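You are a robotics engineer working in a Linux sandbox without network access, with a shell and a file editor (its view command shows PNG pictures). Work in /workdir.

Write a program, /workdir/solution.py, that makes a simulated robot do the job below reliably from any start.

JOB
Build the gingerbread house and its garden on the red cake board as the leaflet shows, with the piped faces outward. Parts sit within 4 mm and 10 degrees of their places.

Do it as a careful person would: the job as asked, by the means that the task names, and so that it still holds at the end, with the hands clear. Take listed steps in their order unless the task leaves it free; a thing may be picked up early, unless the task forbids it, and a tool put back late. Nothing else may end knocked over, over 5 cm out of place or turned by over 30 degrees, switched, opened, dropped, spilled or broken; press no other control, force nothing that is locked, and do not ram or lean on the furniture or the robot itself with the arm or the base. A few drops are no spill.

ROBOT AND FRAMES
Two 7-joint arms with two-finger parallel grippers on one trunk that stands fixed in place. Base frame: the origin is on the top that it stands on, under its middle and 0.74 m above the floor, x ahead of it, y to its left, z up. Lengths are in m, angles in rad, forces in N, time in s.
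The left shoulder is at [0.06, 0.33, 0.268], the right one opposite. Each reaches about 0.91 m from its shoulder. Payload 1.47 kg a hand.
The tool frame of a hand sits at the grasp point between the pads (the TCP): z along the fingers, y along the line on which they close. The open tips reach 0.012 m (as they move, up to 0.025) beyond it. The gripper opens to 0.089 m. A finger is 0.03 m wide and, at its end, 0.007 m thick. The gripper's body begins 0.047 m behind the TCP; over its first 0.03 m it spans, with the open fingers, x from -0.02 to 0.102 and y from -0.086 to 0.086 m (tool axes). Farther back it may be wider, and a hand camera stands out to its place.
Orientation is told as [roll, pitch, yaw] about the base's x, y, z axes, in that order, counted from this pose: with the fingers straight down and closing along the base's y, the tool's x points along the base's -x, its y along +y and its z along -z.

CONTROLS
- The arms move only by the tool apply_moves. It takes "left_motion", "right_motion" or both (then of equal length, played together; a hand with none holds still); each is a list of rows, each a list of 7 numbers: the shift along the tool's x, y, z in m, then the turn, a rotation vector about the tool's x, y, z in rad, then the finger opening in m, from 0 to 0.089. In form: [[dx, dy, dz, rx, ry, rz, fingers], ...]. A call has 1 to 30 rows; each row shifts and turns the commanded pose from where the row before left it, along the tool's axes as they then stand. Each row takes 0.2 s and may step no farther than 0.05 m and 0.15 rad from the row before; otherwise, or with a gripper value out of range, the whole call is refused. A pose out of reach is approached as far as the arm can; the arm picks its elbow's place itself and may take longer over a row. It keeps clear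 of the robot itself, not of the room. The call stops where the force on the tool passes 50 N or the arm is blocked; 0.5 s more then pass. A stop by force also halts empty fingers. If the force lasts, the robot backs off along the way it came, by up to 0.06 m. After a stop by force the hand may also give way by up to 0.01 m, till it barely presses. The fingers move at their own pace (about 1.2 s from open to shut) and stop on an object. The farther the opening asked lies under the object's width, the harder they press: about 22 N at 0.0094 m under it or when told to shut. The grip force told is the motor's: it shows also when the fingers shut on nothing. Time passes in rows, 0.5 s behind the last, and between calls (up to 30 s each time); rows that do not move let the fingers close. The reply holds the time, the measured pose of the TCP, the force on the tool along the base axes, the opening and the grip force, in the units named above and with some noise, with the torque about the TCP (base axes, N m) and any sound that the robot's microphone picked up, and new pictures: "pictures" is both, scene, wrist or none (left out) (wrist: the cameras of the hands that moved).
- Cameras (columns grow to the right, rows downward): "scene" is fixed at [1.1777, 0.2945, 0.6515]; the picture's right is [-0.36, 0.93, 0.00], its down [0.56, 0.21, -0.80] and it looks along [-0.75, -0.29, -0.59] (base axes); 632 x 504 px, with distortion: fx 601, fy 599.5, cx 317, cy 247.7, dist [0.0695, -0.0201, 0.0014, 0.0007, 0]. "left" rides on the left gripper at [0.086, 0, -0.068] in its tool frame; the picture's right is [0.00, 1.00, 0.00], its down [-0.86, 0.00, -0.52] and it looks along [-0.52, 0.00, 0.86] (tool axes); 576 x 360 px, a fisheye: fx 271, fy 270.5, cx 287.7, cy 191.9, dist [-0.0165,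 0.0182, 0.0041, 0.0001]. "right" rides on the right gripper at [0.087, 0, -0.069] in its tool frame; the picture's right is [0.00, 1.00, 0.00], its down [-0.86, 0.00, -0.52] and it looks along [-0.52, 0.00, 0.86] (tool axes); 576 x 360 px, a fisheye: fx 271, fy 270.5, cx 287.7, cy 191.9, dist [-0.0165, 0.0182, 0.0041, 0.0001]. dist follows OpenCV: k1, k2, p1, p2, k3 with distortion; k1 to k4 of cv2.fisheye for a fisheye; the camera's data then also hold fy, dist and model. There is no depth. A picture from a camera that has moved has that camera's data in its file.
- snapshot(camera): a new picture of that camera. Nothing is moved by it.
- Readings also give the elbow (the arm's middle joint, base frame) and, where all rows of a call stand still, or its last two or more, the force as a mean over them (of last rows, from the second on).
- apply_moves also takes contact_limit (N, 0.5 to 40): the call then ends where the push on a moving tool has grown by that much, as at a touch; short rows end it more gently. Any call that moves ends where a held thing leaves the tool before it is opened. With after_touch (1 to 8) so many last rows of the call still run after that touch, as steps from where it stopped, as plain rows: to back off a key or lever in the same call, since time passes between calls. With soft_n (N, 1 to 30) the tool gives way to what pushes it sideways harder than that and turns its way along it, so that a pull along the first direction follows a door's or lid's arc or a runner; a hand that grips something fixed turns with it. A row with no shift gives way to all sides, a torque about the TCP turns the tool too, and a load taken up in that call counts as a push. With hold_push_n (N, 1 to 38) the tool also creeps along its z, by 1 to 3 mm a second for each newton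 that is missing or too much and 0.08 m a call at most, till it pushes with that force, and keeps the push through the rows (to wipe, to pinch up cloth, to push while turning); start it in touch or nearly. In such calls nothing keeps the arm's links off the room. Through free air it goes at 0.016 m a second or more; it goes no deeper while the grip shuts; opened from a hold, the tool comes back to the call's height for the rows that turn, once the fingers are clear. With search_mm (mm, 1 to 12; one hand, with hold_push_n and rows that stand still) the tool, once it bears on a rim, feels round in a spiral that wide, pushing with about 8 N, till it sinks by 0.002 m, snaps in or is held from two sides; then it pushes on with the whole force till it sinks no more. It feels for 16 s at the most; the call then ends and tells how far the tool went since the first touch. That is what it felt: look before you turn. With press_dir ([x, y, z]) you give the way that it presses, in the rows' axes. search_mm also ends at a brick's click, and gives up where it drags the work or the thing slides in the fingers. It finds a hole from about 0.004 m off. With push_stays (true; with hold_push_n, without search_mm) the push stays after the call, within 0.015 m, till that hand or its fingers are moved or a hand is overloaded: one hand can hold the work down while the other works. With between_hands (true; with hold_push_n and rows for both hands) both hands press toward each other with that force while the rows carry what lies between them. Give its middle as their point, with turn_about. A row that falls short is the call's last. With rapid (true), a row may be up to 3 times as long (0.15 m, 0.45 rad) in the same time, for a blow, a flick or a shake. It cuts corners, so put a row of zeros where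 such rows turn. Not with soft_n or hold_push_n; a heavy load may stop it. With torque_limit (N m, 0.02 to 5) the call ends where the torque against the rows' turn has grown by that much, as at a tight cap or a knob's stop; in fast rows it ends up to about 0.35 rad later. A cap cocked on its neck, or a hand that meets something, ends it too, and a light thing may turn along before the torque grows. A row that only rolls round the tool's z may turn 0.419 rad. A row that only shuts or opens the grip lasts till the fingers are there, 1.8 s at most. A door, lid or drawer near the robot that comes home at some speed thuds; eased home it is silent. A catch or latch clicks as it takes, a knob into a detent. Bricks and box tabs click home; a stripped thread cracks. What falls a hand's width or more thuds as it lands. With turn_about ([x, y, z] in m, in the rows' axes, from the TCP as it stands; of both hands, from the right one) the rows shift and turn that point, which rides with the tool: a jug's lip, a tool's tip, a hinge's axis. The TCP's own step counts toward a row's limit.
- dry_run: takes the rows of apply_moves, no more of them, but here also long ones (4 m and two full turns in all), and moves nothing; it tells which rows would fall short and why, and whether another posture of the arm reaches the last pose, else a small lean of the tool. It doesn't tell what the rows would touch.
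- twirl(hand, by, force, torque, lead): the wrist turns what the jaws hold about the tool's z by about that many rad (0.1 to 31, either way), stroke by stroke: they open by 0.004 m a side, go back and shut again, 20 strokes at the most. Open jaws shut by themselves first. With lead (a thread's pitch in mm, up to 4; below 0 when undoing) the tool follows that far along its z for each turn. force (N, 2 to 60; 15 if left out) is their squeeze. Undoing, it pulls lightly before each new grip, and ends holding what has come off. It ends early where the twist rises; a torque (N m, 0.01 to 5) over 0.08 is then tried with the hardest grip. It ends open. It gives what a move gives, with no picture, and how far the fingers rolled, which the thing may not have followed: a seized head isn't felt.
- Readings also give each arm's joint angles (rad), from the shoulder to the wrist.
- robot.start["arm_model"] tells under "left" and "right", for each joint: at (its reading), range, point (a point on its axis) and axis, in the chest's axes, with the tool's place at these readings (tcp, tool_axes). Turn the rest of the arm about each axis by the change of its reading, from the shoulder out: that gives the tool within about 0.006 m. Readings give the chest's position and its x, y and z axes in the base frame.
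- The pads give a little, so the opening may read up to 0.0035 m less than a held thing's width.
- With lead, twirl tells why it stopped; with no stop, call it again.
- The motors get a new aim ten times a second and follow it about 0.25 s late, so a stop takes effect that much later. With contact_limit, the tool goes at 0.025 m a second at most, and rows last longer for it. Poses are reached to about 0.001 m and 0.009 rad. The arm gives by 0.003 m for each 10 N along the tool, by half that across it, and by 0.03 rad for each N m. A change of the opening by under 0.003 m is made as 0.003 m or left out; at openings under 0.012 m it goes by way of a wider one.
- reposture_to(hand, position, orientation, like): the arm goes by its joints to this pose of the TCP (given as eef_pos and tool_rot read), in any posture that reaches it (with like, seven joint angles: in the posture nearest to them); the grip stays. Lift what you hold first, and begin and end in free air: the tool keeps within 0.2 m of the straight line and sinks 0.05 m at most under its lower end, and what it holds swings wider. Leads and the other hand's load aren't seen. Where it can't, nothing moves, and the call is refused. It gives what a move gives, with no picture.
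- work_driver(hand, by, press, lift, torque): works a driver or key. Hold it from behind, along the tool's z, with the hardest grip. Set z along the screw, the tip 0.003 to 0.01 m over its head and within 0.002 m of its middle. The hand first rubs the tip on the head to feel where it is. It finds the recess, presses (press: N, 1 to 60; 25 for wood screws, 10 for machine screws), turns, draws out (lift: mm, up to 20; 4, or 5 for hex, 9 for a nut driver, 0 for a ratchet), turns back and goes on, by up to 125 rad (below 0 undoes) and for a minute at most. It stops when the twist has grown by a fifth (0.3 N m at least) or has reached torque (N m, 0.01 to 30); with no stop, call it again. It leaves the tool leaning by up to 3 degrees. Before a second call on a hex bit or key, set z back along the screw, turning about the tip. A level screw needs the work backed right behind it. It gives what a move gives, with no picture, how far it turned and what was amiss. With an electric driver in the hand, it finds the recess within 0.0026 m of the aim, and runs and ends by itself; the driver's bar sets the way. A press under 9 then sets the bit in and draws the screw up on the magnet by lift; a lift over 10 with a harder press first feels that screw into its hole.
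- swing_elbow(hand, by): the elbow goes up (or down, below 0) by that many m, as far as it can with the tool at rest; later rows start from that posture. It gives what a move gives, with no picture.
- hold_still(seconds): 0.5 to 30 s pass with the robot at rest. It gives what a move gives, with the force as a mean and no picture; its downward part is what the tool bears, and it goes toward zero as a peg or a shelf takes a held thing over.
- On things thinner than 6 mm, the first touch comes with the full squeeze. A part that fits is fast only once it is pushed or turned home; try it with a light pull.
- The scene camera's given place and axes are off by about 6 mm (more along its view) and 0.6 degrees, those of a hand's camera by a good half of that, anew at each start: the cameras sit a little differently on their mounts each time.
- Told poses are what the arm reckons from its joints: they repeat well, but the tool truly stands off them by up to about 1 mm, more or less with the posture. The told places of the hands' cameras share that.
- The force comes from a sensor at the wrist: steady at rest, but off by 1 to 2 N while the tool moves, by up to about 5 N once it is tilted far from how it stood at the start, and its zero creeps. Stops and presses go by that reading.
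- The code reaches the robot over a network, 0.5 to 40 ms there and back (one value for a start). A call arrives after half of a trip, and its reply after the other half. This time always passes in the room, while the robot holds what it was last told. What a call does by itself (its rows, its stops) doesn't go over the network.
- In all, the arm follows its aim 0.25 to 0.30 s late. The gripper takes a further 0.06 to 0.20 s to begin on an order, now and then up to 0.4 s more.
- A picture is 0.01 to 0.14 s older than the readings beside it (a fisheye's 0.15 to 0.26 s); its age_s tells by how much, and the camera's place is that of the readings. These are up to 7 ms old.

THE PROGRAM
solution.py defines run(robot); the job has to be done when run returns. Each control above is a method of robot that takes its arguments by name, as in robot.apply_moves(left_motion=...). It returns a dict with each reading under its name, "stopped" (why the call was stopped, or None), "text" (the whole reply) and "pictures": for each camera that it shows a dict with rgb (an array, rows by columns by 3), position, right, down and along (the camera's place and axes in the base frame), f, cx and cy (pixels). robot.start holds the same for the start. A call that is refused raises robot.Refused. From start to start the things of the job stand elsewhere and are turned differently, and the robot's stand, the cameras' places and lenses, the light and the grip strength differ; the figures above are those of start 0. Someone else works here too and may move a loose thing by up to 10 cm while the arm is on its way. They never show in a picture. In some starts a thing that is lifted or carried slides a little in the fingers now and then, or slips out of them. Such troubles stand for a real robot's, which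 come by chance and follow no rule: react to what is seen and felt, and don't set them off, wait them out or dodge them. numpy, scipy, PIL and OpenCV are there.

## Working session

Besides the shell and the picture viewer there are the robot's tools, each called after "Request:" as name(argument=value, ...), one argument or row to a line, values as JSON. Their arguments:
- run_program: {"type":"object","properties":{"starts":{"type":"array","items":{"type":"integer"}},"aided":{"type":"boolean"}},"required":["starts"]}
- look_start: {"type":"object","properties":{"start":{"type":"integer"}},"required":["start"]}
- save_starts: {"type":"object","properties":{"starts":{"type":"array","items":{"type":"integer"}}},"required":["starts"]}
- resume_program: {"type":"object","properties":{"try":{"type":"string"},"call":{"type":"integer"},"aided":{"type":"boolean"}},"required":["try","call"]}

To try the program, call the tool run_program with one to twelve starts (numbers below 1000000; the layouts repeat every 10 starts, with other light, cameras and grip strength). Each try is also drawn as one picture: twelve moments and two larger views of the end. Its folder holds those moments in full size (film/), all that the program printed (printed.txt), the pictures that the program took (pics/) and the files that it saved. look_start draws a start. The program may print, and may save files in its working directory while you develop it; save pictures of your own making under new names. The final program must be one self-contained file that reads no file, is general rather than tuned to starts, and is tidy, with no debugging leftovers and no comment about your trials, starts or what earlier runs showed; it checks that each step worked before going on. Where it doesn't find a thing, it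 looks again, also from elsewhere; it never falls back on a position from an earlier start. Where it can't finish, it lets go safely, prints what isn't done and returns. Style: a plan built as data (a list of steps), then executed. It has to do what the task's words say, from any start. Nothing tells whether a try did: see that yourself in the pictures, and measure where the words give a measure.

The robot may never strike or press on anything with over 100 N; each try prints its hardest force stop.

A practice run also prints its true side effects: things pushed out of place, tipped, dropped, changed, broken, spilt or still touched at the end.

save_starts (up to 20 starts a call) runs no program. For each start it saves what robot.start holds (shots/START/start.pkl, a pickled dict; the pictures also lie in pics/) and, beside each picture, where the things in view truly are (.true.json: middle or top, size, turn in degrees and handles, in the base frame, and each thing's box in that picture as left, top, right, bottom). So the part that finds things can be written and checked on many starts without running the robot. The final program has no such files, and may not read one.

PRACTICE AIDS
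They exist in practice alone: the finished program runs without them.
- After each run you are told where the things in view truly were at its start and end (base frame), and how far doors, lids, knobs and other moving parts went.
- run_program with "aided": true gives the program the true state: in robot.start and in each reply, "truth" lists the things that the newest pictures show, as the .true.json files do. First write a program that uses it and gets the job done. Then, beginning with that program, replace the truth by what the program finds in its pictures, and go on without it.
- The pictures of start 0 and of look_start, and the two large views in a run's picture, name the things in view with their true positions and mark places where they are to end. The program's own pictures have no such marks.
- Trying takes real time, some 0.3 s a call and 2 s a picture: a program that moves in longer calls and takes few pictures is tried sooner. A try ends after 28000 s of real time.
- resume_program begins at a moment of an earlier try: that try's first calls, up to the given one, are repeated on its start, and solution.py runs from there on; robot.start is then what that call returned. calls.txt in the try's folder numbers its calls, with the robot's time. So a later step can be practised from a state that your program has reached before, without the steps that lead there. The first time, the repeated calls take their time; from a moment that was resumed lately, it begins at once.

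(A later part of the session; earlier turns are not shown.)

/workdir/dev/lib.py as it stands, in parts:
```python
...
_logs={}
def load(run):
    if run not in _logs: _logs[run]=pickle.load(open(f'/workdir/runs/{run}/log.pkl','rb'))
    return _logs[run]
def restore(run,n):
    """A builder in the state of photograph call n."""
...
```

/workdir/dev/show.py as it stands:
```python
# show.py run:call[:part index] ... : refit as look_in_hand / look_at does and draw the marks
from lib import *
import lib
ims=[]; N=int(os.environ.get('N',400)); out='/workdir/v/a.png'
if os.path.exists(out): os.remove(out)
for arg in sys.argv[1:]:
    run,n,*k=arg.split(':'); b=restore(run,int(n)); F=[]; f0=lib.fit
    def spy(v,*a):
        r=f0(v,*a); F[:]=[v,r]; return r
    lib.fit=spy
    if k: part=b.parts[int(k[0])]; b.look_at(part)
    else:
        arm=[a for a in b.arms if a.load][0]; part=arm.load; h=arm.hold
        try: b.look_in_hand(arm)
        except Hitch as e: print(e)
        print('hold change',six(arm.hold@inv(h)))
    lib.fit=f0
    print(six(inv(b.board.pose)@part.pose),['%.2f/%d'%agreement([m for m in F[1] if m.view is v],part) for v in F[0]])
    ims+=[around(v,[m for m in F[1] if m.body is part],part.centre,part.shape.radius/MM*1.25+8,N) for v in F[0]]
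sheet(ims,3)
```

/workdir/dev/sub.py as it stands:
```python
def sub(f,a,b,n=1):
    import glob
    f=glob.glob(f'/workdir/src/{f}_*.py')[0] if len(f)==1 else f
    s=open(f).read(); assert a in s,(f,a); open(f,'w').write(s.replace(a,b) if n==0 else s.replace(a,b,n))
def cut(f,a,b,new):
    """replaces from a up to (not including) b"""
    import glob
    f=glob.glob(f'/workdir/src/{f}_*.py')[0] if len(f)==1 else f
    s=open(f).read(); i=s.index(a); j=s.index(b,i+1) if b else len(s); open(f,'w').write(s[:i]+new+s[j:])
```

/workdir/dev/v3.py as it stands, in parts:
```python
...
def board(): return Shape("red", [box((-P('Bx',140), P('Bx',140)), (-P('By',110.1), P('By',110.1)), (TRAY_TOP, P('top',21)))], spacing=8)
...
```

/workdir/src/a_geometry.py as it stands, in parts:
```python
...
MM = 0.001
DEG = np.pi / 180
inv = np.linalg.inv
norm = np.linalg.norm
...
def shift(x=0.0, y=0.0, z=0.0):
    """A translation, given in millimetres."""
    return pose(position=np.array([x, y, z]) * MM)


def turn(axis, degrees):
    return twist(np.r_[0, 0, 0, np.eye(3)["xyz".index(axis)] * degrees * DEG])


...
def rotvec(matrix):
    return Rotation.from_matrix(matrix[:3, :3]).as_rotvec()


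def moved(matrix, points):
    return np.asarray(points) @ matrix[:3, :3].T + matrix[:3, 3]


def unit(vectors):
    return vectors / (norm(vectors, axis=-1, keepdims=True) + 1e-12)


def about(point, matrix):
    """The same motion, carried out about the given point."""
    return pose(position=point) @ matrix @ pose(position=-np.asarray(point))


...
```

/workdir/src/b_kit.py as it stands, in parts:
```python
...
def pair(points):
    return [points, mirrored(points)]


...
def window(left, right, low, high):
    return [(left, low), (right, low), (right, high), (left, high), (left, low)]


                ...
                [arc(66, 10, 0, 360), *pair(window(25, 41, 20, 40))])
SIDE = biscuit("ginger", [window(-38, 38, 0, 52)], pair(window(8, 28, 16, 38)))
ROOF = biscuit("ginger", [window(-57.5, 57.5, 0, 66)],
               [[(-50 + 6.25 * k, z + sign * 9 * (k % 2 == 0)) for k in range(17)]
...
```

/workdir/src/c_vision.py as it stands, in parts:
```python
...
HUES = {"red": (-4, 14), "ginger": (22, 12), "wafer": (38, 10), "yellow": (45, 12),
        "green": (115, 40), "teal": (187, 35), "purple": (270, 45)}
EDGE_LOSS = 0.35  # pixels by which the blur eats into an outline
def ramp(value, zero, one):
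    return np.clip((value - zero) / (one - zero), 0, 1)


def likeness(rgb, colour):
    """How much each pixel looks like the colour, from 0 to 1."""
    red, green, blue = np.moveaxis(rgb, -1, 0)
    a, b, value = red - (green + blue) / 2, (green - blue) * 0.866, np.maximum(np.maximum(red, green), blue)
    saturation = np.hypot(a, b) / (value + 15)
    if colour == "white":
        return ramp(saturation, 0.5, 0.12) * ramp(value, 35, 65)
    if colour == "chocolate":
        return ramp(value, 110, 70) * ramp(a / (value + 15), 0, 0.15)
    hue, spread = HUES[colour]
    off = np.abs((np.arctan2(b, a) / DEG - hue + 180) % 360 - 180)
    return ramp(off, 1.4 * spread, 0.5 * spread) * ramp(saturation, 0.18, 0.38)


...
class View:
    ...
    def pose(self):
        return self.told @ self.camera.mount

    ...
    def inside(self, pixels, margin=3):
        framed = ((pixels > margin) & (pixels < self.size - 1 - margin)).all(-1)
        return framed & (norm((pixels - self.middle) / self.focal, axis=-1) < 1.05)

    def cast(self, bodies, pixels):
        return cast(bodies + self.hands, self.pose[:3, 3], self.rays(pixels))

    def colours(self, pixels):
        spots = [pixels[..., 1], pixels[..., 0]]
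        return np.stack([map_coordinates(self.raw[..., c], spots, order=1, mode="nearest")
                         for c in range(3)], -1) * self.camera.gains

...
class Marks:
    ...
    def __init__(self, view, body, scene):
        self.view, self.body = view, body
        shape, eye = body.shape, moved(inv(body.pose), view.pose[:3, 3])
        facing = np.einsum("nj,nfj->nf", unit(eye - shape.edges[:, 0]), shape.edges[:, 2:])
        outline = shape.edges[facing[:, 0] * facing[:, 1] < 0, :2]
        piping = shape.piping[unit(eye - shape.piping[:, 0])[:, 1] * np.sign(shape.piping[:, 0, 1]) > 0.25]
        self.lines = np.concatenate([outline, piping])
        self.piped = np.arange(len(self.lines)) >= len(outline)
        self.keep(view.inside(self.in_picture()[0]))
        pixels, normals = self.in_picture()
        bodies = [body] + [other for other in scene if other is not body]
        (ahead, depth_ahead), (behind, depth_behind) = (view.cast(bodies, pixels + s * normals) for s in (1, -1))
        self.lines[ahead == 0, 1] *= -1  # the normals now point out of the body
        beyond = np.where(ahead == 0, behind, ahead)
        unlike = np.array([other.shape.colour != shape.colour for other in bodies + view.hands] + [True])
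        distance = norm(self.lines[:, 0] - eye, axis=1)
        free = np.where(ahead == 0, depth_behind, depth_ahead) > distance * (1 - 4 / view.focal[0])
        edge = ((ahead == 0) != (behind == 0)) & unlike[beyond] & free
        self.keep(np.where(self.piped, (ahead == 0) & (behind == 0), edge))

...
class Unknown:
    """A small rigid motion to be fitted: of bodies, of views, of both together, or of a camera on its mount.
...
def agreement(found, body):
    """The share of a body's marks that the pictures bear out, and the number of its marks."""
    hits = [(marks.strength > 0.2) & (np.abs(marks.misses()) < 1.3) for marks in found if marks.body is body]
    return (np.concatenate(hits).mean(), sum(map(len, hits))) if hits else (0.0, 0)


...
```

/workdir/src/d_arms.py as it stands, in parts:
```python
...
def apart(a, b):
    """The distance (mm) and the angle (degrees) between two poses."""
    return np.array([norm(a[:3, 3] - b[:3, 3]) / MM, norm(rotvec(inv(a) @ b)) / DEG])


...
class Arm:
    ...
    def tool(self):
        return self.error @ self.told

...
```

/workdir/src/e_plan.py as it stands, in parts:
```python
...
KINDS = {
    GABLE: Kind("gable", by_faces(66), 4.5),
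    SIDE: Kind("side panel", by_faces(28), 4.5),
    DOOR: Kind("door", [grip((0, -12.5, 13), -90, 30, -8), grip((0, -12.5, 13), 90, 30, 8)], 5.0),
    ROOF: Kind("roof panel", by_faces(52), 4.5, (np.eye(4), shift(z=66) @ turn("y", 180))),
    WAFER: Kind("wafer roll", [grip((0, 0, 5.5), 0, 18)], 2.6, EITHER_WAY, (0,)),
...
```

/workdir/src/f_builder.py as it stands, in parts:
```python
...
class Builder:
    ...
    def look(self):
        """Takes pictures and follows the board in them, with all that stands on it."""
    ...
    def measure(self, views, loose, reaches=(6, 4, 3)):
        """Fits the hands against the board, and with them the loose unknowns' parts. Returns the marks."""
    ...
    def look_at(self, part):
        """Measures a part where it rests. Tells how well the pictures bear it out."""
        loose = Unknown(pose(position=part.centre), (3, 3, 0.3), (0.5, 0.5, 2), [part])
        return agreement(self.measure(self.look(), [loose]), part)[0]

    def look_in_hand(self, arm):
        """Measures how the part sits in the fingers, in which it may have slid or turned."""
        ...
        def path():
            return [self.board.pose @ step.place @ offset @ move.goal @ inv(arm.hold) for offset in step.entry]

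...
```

View /workdir/v/a.png

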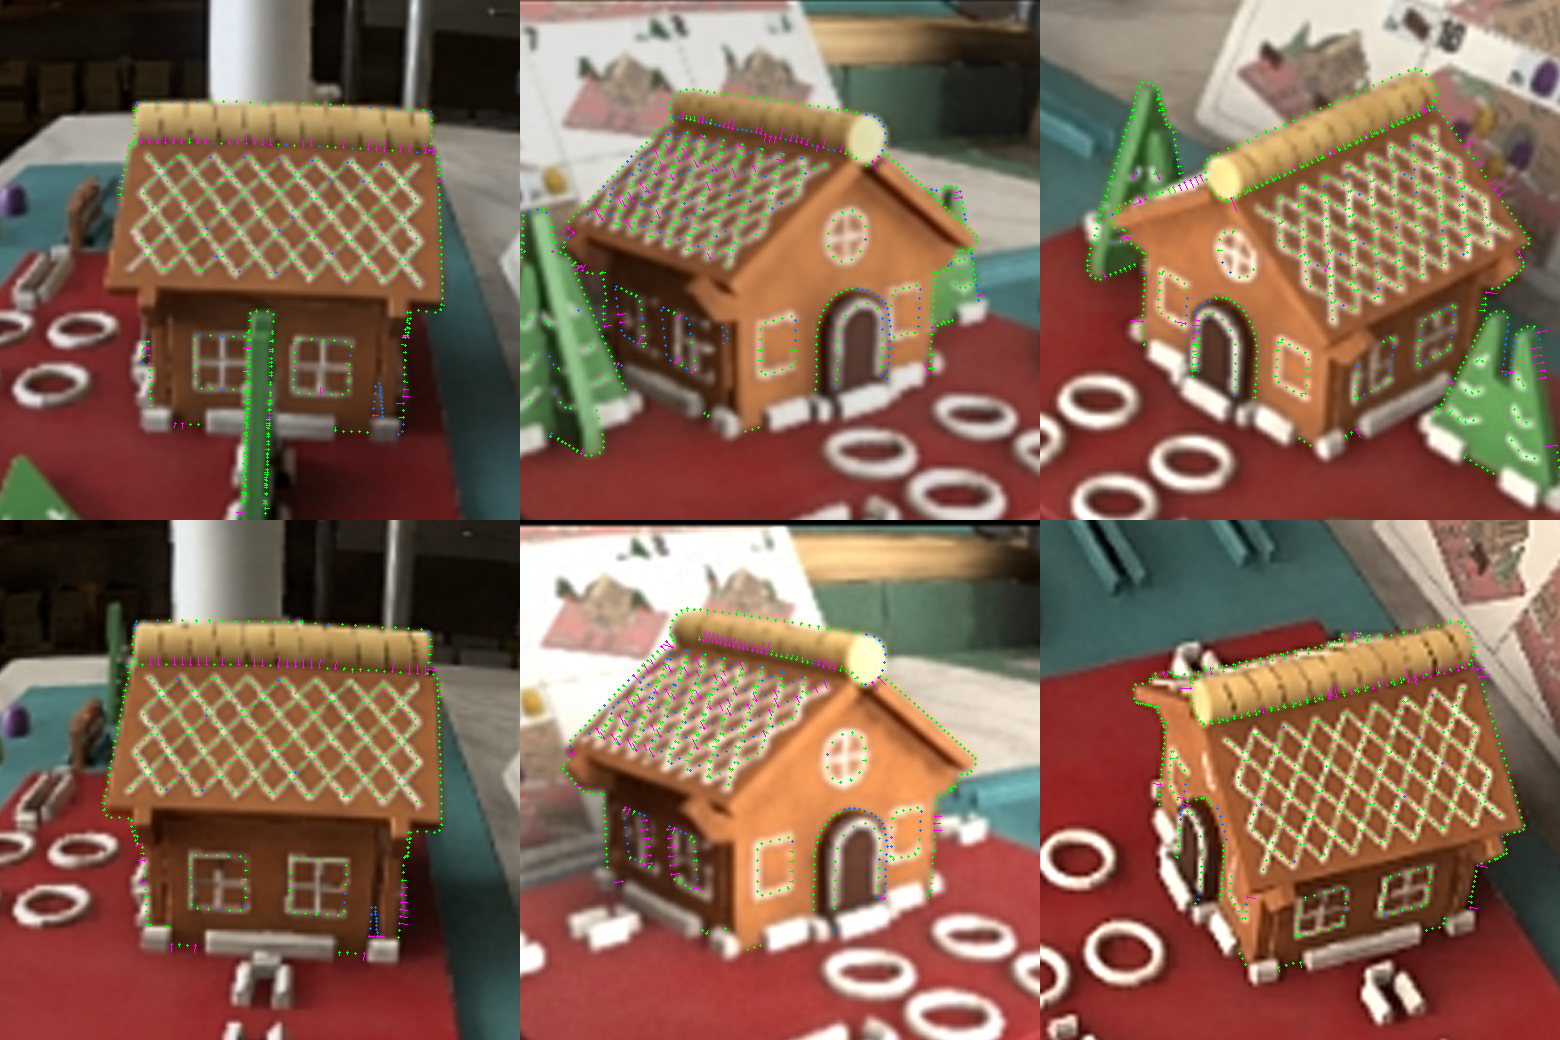

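```bash
cd /workdir/dev && nproc && cat > bench.py <<'E'
# bench.py what runs... : vision decisions on the logged pictures
from lib import *
import lib, collections
from multiprocessing import Pool
def bbox(p): P=moved(p.pose,p.shape.corners); return (P.min(0)+P.max(0))/2
def true_off(r,p):
    ts=[t for t in r.get('truth',[]) if KINDS[p.shape].name.split()[0] in t['name']]
    d=min([np.array(t['centre'])-bbox(p) for t in ts],key=norm,default=np.ones(3))
    return d
def nominal(b,step):
    p=b.placed[step]; return min((b.board.pose@step.place@s for s in KINDS[p.shape].symmetries),key=lambda m:apart(m,p.pose).sum())
def work(arg):
    what,run=arg; start,log=load(run); out=[]; rng=np.random.default_rng(1)
    for n,(c,a,r) in enumerate(log,1):
        if isinstance(r,str) or 'state' not in a: continue
        by=a['state']['by']; tag=f'{run[1:3]}/{run.split("start")[1]}:{n}'
        if what=='inspect' and 'inspect' in by:
            b=restore(run,n)
            if not b.placed: continue
            views=b.look(); N={s:nominal(b,s) for s in b.placed}
            for s,p in b.placed.items(): p.pose=N[s]
            f=b.measure(views,[Unknown(pose(position=p.centre),1.5,2,[p]) for p in b.placed.values()])
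            for s,p in b.placed.items():
                C=pose(position=p.shape.centre); out.append((s.name,tag,*agreement(f,p),*apart(N[s]@C,p.pose@C)))
        if what=='pick' and 'look_at' in by:
            b=restore(run,n); p=min([p for p in b.parts if p not in b.placed.values()],key=lambda p:min(norm(p.centre-moved(x.tool,(0,0,.06))) for x in b.arms))
            s=b.look_at(p); d=true_off(r,p); out.append((KINDS[p.shape].name,tag,s,0,norm(d[:2])/MM*(norm(d)<.02),apart(p.pose,turn('z',rotvec(p.pose)[2]/DEG))[1]))
        if what in('hand','slid') and 'look_in_hand' in by:
            b=restore(run,n); arm=[x for x in b.arms if x.load][0]; p=arm.load; d=norm(true_off(r,p))
            if .002<d<.03: continue
            h=arm.hold
            if what=='slid':
                g=-arm.tool[2,:3]*(1,0,1); m=unit(g)*rng.uniform(2.5,7.5)+(rng.normal()*1.5,0,0)
                arm.hold=inv(shift(*m)@about((0,0,.015),turn('y',rng.normal()*2.5)))@h
            b.look_in_hand(arm); foot=[(p.shape.low[0],0,0),(p.shape.high[0],0,0)]
            e=(moved(inv(h)@arm.hold,foot)-foot)/MM
            out.append((KINDS[p.shape].name,tag,1,0,np.abs(e[:,:2]).max(),np.abs(e[:,2]).max()))
    return out
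if __name__=='__main__':
    what=sys.argv[1]; runs=[os.path.basename(r) for a in sys.argv[2:] for r in sorted(glob.glob('/workdir/runs/'+a+'*'))]
    with Pool(4) as P: res=sum(P.map(work,[(what,r) for r in runs],1),[])
    G=collections.defaultdict(list)
    for r in res: G[r[0]].append(r)
    for k,v in G.items():
        A=np.array([x[2:] for x in v],float); w=lambda i,f:v[f(A[:,i])][1]
        print('%-18s n%3d'%(k[:18],len(v)),('share %.2f min %.2f %s'%(np.median(A[:,0]),A[:,0].min(),w(0,np.argmin)) if A[:,0].min()<1 else ''),('cnt>=%d'%A[:,1].min() if A[:,1].max() else ''),'| %.1f %.1f max %.1f %s | %.1f %.1f max %.1f %s'%(*np.percentile(A[:,2],(50,85,100)),w(2,np.argmax),*np.percentile(A[:,3],(50,85,100)),w(3,np.argmax)))
E
for w in inspect pick hand slid; do echo == $w; python bench.py $w 015; done
```

```text
2
== inspect
front gable        n138 share 0.82 min 0.76 15/22:218 cnt>=145 | 0.7 1.1 max 1.5 15/29:49 | 0.5 0.8 max 1.4 15/24:221
back gable         n130 share 0.80 min 0.46 15/22:364 cnt>=55 | 1.2 1.6 max 3.2 15/28:172 | 1.4 2.7 max 4.5 15/22:364
left side panel    n122 share 0.63 min 0.24 15/22:261 cnt>=44 | 1.0 1.8 max 4.7 15/28:172 | 1.5 2.9 max 4.7 15/28:383
right side panel   n114 share 0.72 min 0.55 15/29:371 cnt>=56 | 0.8 1.3 max 1.6 15/28:284 | 0.8 1.3 max 1.8 15/29:255
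door               n106 share 0.66 min 0.57 15/22:364 cnt>=89 | 1.2 1.4 max 1.9 15/27:341 | 0.8 1.2 max 1.7 15/25:192
right roof panel   n 98 share 0.90 min 0.84 15/21:301 cnt>=718 | 1.1 1.4 max 1.8 15/25:172 | 0.4 0.6 max 0.8 15/26:193
left roof panel    n 90 share 0.63 min 0.56 15/22:355 cnt>=338 | 1.3 2.0 max 4.4 15/25:172 | 2.3 3.4 max 4.2 15/29:371
wafer roll on the  n 80 share 0.81 min 0.74 15/28:240 cnt>=134 | 0.7 1.3 max 3.0 15/29:392 | 0.5 0.8 max 1.0 15/27:397
left forked tree   n 69 share 0.88 min 0.72 15/22:279 cnt>=59 | 0.6 1.4 max 1.8 15/24:281 | 1.3 1.7 max 2.1 15/25:409
right forked tree  n 62 share 0.88 min 0.75 15/27:378 cnt>=23 | 1.1 1.4 max 2.3 15/28:364 | 1.2 2.7 max 3.3 15/24:240
left pointed tree  n 55 share 0.78 min 0.67 15/28:402 cnt>=92 | 0.6 0.7 max 0.8 15/22:279 | 0.9 1.1 max 1.4 15/29:401
right pointed tree n 47 share 0.81 min 0.67 15/21:383 cnt>=174 | 1.5 1.9 max 2.5 15/21:301 | 0.9 1.9 max 4.1 15/22:364
left fence         n 41 share 0.80 min 0.74 15/21:301 cnt>=182 | 0.5 0.7 max 1.1 15/21:338 | 0.7 1.0 max 1.4 15/27:397
right fence        n 35 share 0.83 min 0.75 15/22:429 cnt>=151 | 0.4 0.5 max 0.8 15/28:383 | 0.8 1.1 max 1.4 15/22:429
back left drop     n 29 share 0.80 min 0.71 15/21:383 cnt>=67 | 1.2 1.3 max 1.5 15/27:416 | 0.9 1.2 max 1.6 15/28:364
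back right drop    n 22 share 0.47 min 0.33 15/22:355 cnt>=70 | 1.8 2.2 max 2.3 15/28:383 | 0.2 0.3 max 0.3 15/22:355
front left drop    n 10 share 0.61 min 0.42 15/25:409 cnt>=68 | 1.5 2.3 max 2.5 15/22:409 | 0.3 0.6 max 0.8 15/28:402
front right drop   n  5 share 0.73 min 0.68 15/28:402 cnt>=65 | 1.1 1.3 max 1.5 15/28:402 | 0.8 1.0 max 1.2 15/28:402
== pick
gable              n 16 share 0.89 min 0.82 15/24:34  | 0.8 1.4 max 1.9 15/26:55 | 0.4 0.6 max 0.7 15/21:31
side panel         n 16 share 0.83 min 0.66 15/29:74  | 0.8 1.1 max 1.5 15/22:71 | 0.2 0.3 max 0.5 15/25:93
door               n  8 share 0.87 min 0.82 15/21:116  | 0.6 1.0 max 1.0 15/29:116 | 0.1 0.1 max 0.1 15/27:123
roof panel         n 16 share 0.76 min 0.62 15/21:139  | 0.8 1.1 max 1.7 15/26:135 | 0.2 0.3 max 0.6 15/22:158
wafer roll         n 10 share 0.66 min 0.56 15/22:177  | 0.8 1.0 max 1.3 15/25:176 | 0.3 0.7 max 1.0 15/29:196
forked tree        n 17 share 0.87 min 0.81 15/22:200  | 0.9 1.4 max 6.9 15/26:225 | 0.4 0.5 max 11.6 15/26:225
pointed tree       n 14 share 0.86 min 0.78 15/22:265  | 0.9 1.0 max 1.9 15/21:248 | 0.2 0.3 max 0.3 15/22:265
fence              n 12 share 0.89 min 0.82 15/21:287  | 0.7 1.0 max 1.0 15/29:338 | 0.1 0.3 max 0.3 15/27:325
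yellow drop        n 11 share 0.89 min 0.86 15/28:387  | 0.4 0.7 max 0.9 15/22:319 | 0.0 0.1 max 0.1 15/21:323
purple drop        n 18 share 0.59 min 0.00 15/29:396  | 0.0 0.7 max 1.5 15/25:351 | 0.1 1.6 max 2.0 15/22:392
== hand
gable              n 15   | 0.5 0.9 max 1.4 15/25:61 | 0.2 0.4 max 0.5 15/26:43
side panel         n 15   | 0.3 0.6 max 1.8 15/29:82 | 0.1 0.2 max 1.2 15/29:82
door               n  7   | 0.3 0.3 max 0.3 15/28:123 | 0.1 0.1 max 0.1 15/24:125
roof panel         n 14   | 0.6 0.8 max 0.9 15/22:166 | 0.1 0.2 max 0.3 15/26:143
wafer roll         n  7   | 0.2 0.3 max 0.3 15/22:184 | 0.2 0.2 max 1.0 15/25:183
forked tree        n 14   | 0.3 0.5 max 0.6 15/28:233 | 0.1 0.1 max 0.8 15/29:247
pointed tree       n 13   | 0.4 0.8 max 0.9 15/28:258 | 0.2 0.3 max 0.4 15/22:272
fence              n 12   | 0.2 0.4 max 1.2 15/28:314 | 0.1 0.2 max 1.3 15/28:314
yellow drop        n 11   | 0.1 0.2 max 0.2 15/22:421 | 0.0 0.1 max 0.1 15/22:421
purple drop        n 11   | 0.1 0.2 max 0.2 15/28:357 | 0.0 0.1 max 0.1 15/29:383
== slid
gable              n 15   | 0.8 1.4 max 2.0 15/25:61 | 0.8 1.7 max 1.7 15/26:43
side panel         n 15   | 0.8 1.8 max 2.0 15/29:82 | 0.5 1.2 max 3.5 15/25:101
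door               n  7   | 0.4 0.6 max 0.6 15/26:124 | 1.8 3.8 max 3.9 15/28:123
roof panel         n 14   | 0.8 1.2 max 1.5 15/25:165 | 1.2 1.8 max 1.9 15/22:145
wafer roll         n  7   | 0.4 0.7 max 1.2 15/26:184 | 0.7 0.8 max 1.2 15/22:184
forked tree        n 14   | 0.3 0.4 max 0.5 15/29:247 | 0.2 0.5 max 0.8 15/29:247
pointed tree       n 13   | 0.7 1.1 max 1.6 15/28:258 | 0.5 0.8 max 1.1 15/27:313
fence              n 12   | 1.0 1.4 max 2.0 15/27:332 | 0.9 1.2 max 1.8 15/27:332
yellow drop        n 11   | 0.5 1.5 max 2.5 15/27:371 | 1.1 3.7 max 5.1 15/27:371
purple drop        n 11   | 0.4 1.5 max 1.5 15/22:401 | 3.8 6.0 max 6.6 15/22:401
```

```bash
cd /workdir/dev && cat > t8.py <<'E'
from lib import *
import lib
for run in sorted(os.listdir('/workdir/runs')):
    if run[:3] not in('014','015'): continue
    start,log=load(run); n=[n for n,(c,a,r) in enumerate(log,1) if 'state' in a and 'inspect' in a['state']['by']][0]
    b=restore(run,n); s=run[9:]+' '
    for v in b.look():
        px=np.stack(np.meshgrid(np.arange(5,v.size[0]-5,2.),np.arange(5,v.size[1]-5,2.)),-1).reshape(-1,2); px=px[v.inside(px)]
        idx,_=v.cast(b.scene,px); c=v.colours(px)
        for k in ([2],[1],[8,10]):
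            m=np.isin(idx,k)
            if m.sum()>3: q=np.median(c[m],0); s+='%.2f %.2f %3d  '%(q[0]/q[1],q[2]/q[1],q[1])
            else: s+=' '*15
        s+='| '
    print(s); lib._logs.clear()
E
python t8.py
```

```text
0 0.67 1.00  98  1.15 0.92 111  1.06 1.35  59  | 0.63 1.02 114  1.09 0.96 162  1.31 1.63  87  | 0.63 1.02  97  1.09 0.96 137  1.24 1.56  74  | 
2 0.71 0.99 120  1.21 0.93 137  1.27 1.40  60  | 0.66 1.00 135  1.08 0.95 192  1.34 1.58 103  | 0.68 1.00 100  1.14 0.94 162  1.28 1.52  83  | 
3 0.65 1.03 130  1.23 0.96 113  1.16 1.46  40  | 0.63 1.02 101  1.14 0.96 148  1.38 1.62  78  | 0.65 1.00 107  1.17 0.94 157  1.38 1.57  74  | 
7 0.69 0.96 120  1.24 0.90 134  1.31 1.44  55  | 0.69 0.96 135  1.19 0.92 185  1.47 1.48 104  | 0.69 0.96 120  1.15 0.91 188  1.40 1.47  97  | 
21 0.73 0.93 118  1.32 0.88 128  1.32 1.32  56  | 0.71 0.95 148  1.14 0.92 215  1.50 1.49 111  | 0.68 0.94 107  1.22 0.91 142  1.29 1.41  80  | 
22 0.73 0.93  97  1.31 0.86  94  1.37 1.32  41  | 0.70 0.93 101  1.16 0.88 155  1.45 1.45  87  | 0.70 0.93 102  1.22 0.90 144  1.35 1.40  81  | 
24 0.65 1.01  75  1.16 0.95  98  1.30 1.54  37  | 0.66 0.98 126  1.11 0.95 180  1.39 1.59  99  | 0.68 0.98 117  1.11 0.93 177  1.26 1.43  95  | 
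25 0.74 0.93 108  1.27 0.88 130  1.42 1.42  57  | 0.69 0.93 132  1.16 0.90 184  1.41 1.44 103  | 0.70 0.93 104  1.19 0.89 156  1.36 1.40  83  | 
26 0.74 0.95  93  1.24 0.91 117  1.32 1.34  53  | 0.68 0.96 155  1.14 0.93 198  1.41 1.51 114  | 0.71 0.94 109  1.17 0.90 167  1.34 1.41  90  | 
27 0.68 0.96 108  1.18 0.90 117  1.23 1.42  46  | 0.66 0.98 129  1.11 0.94 195  1.38 1.57 100  | 0.70 0.96 113  1.19 0.91 163  1.26 1.41  86  | 
28 0.71 0.99  92  1.19 0.93 134  1.25 1.39  59  | 0.66 0.99 162  1.10 0.95 211  1.38 1.53 119  | 0.69 0.98 115  1.19 0.94 176  1.27 1.42 102  | 
29 0.65 0.99 104  1.18 0.93 110  1.18 1.52  44  | 0.62 0.99 133  1.06 0.95 192  1.31 1.53 102  | 0.67 0.93 113  1.18 0.89 165  1.31 1.38  89  | 
```

```bash
cd /workdir/dev && cat > e7.py <<'E'
from sub import *
sub('c',''', "purple": (270, 45)}''','}')
sub('c','''    hue, spread = HUES''','''    if colour == "purple":
        return ramp((blue - green) / (value + 15), 0.06, 0.2)
    hue, spread = HUES''')
sub('c','''other.shape.colour != shape.colour for other in bodies + view.hands] + [True])''','''{other.shape.colour, shape.colour} not in ({shape.colour}, {"ginger", "wafer"})
                           for other in bodies + view.hands] + [True])''')
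sub('b','''pair(window(8, 28, 16, 38)))''','''
               pair(window(8, 28, 16, 38)) + pair([(18, 18), (18, 36)]) + pair([(10, 27), (26, 27)]))''')
sub('b','0, 52)], \n','0, 52)],\n')
E
python e7.py; for w in inspect pick hand slid; do echo == $w; python bench.py $w 015 | grep -E "drop|side|waf|roof"; done
```

```text
== inspect
left side panel    n122 share 0.63 min 0.36 15/22:218 cnt>=60 | 0.7 1.2 max 2.2 15/27:187 | 1.1 1.9 max 2.8 15/29:135
right side panel   n114 share 0.76 min 0.58 15/21:367 cnt>=66 | 0.8 1.2 max 1.6 15/28:284 | 0.6 1.3 max 1.8 15/29:175
right roof panel   n 98 share 0.95 min 0.93 15/21:301 cnt>=659 | 1.2 1.4 max 1.8 15/25:172 | 0.3 0.5 max 0.9 15/26:193
left roof panel    n 90 share 0.73 min 0.60 15/22:355 cnt>=328 | 1.1 1.6 max 4.4 15/25:172 | 0.4 0.7 max 2.8 15/22:173
wafer roll on the  n 80 share 0.80 min 0.66 15/28:240 cnt>=80 | 0.7 1.6 max 3.1 15/29:431 | 0.3 0.6 max 0.8 15/29:352
back left drop     n 29 share 0.80 min 0.71 15/21:383 cnt>=67 | 1.2 1.3 max 1.5 15/27:416 | 0.9 1.2 max 1.5 15/28:364
back right drop    n 22 share 0.83 min 0.71 15/22:355 cnt>=69 | 1.3 1.5 max 1.9 15/22:355 | 0.4 0.5 max 0.8 15/28:402
front left drop    n 10 share 0.80 min 0.74 15/22:409 cnt>=69 | 0.6 1.0 max 1.3 15/22:409 | 0.5 0.8 max 1.0 15/27:416
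front right drop   n  5 share 0.73 min 0.70 15/28:402 cnt>=65 | 1.1 1.4 max 1.5 15/28:402 | 0.8 1.1 max 1.3 15/28:402
== pick
side panel         n 16 share 0.84 min 0.68 15/29:74  | 0.8 1.1 max 1.5 15/22:71 | 0.2 0.3 max 0.5 15/25:93
roof panel         n 16 share 0.76 min 0.62 15/21:139  | 0.8 1.1 max 1.7 15/26:135 | 0.2 0.3 max 0.6 15/22:158
wafer roll         n 10 share 0.66 min 0.56 15/22:177  | 0.8 1.0 max 1.3 15/25:176 | 0.3 0.7 max 1.0 15/29:196
yellow drop        n 11 share 0.89 min 0.86 15/28:387  | 0.4 0.7 max 0.9 15/22:319 | 0.0 0.1 max 0.1 15/21:323
purple drop        n 18 share 0.91 min 0.00 15/29:396  | 0.0 0.7 max 1.5 15/25:351 | 0.1 1.6 max 1.9 15/22:392
== hand
side panel         n 15   | 0.3 0.6 max 1.8 15/29:82 | 0.1 0.2 max 1.2 15/29:82
roof panel         n 14   | 0.6 0.8 max 0.9 15/22:166 | 0.1 0.2 max 0.3 15/26:143
wafer roll         n  7   | 0.1 0.1 max 0.2 15/22:184 | 0.1 0.2 max 0.2 15/24:184
yellow drop        n 11   | 0.1 0.2 max 0.2 15/22:421 | 0.0 0.1 max 0.1 15/22:421
purple drop        n 11   | 0.1 0.2 max 0.2 15/28:357 | 0.0 0.1 max 0.2 15/27:409
== slid
side panel         n 15   | 0.8 1.8 max 2.0 15/29:82 | 0.5 1.2 max 3.5 15/25:101
roof panel         n 14   | 0.8 1.2 max 1.5 15/25:165 | 1.2 1.8 max 1.9 15/22:145
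wafer roll         n  7   | 0.3 0.8 max 1.5 15/26:184 | 0.5 1.2 max 1.3 15/26:184
yellow drop        n 11   | 0.5 1.5 max 2.5 15/27:371 | 1.1 3.7 max 5.1 15/27:371
purple drop        n 11   | 0.6 1.4 max 1.5 15/28:357 | 0.8 3.9 max 5.3 15/25:378
```

```bash
cd /workdir/dev && N=380 python show.py 015_start22:177:1 015_start21:139:13 015_start29:82
```

```text
[   0.03 -164.77    9.7    -0.01    0.36    0.19] ['0.61/31', '0.34/62', '0.85/41']
[235.64  39.51   9.73  -0.05   0.04  -0.28] ['0.98/124', '0.40/264', '0.65/358']
hold change [-1.58  0.14  1.06  0.12 -0.2   0.09]
[-47.48  43.76  91.72   0.24   0.14 -59.97] ['0.95/73', '0.88/58', '0.98/45']
```

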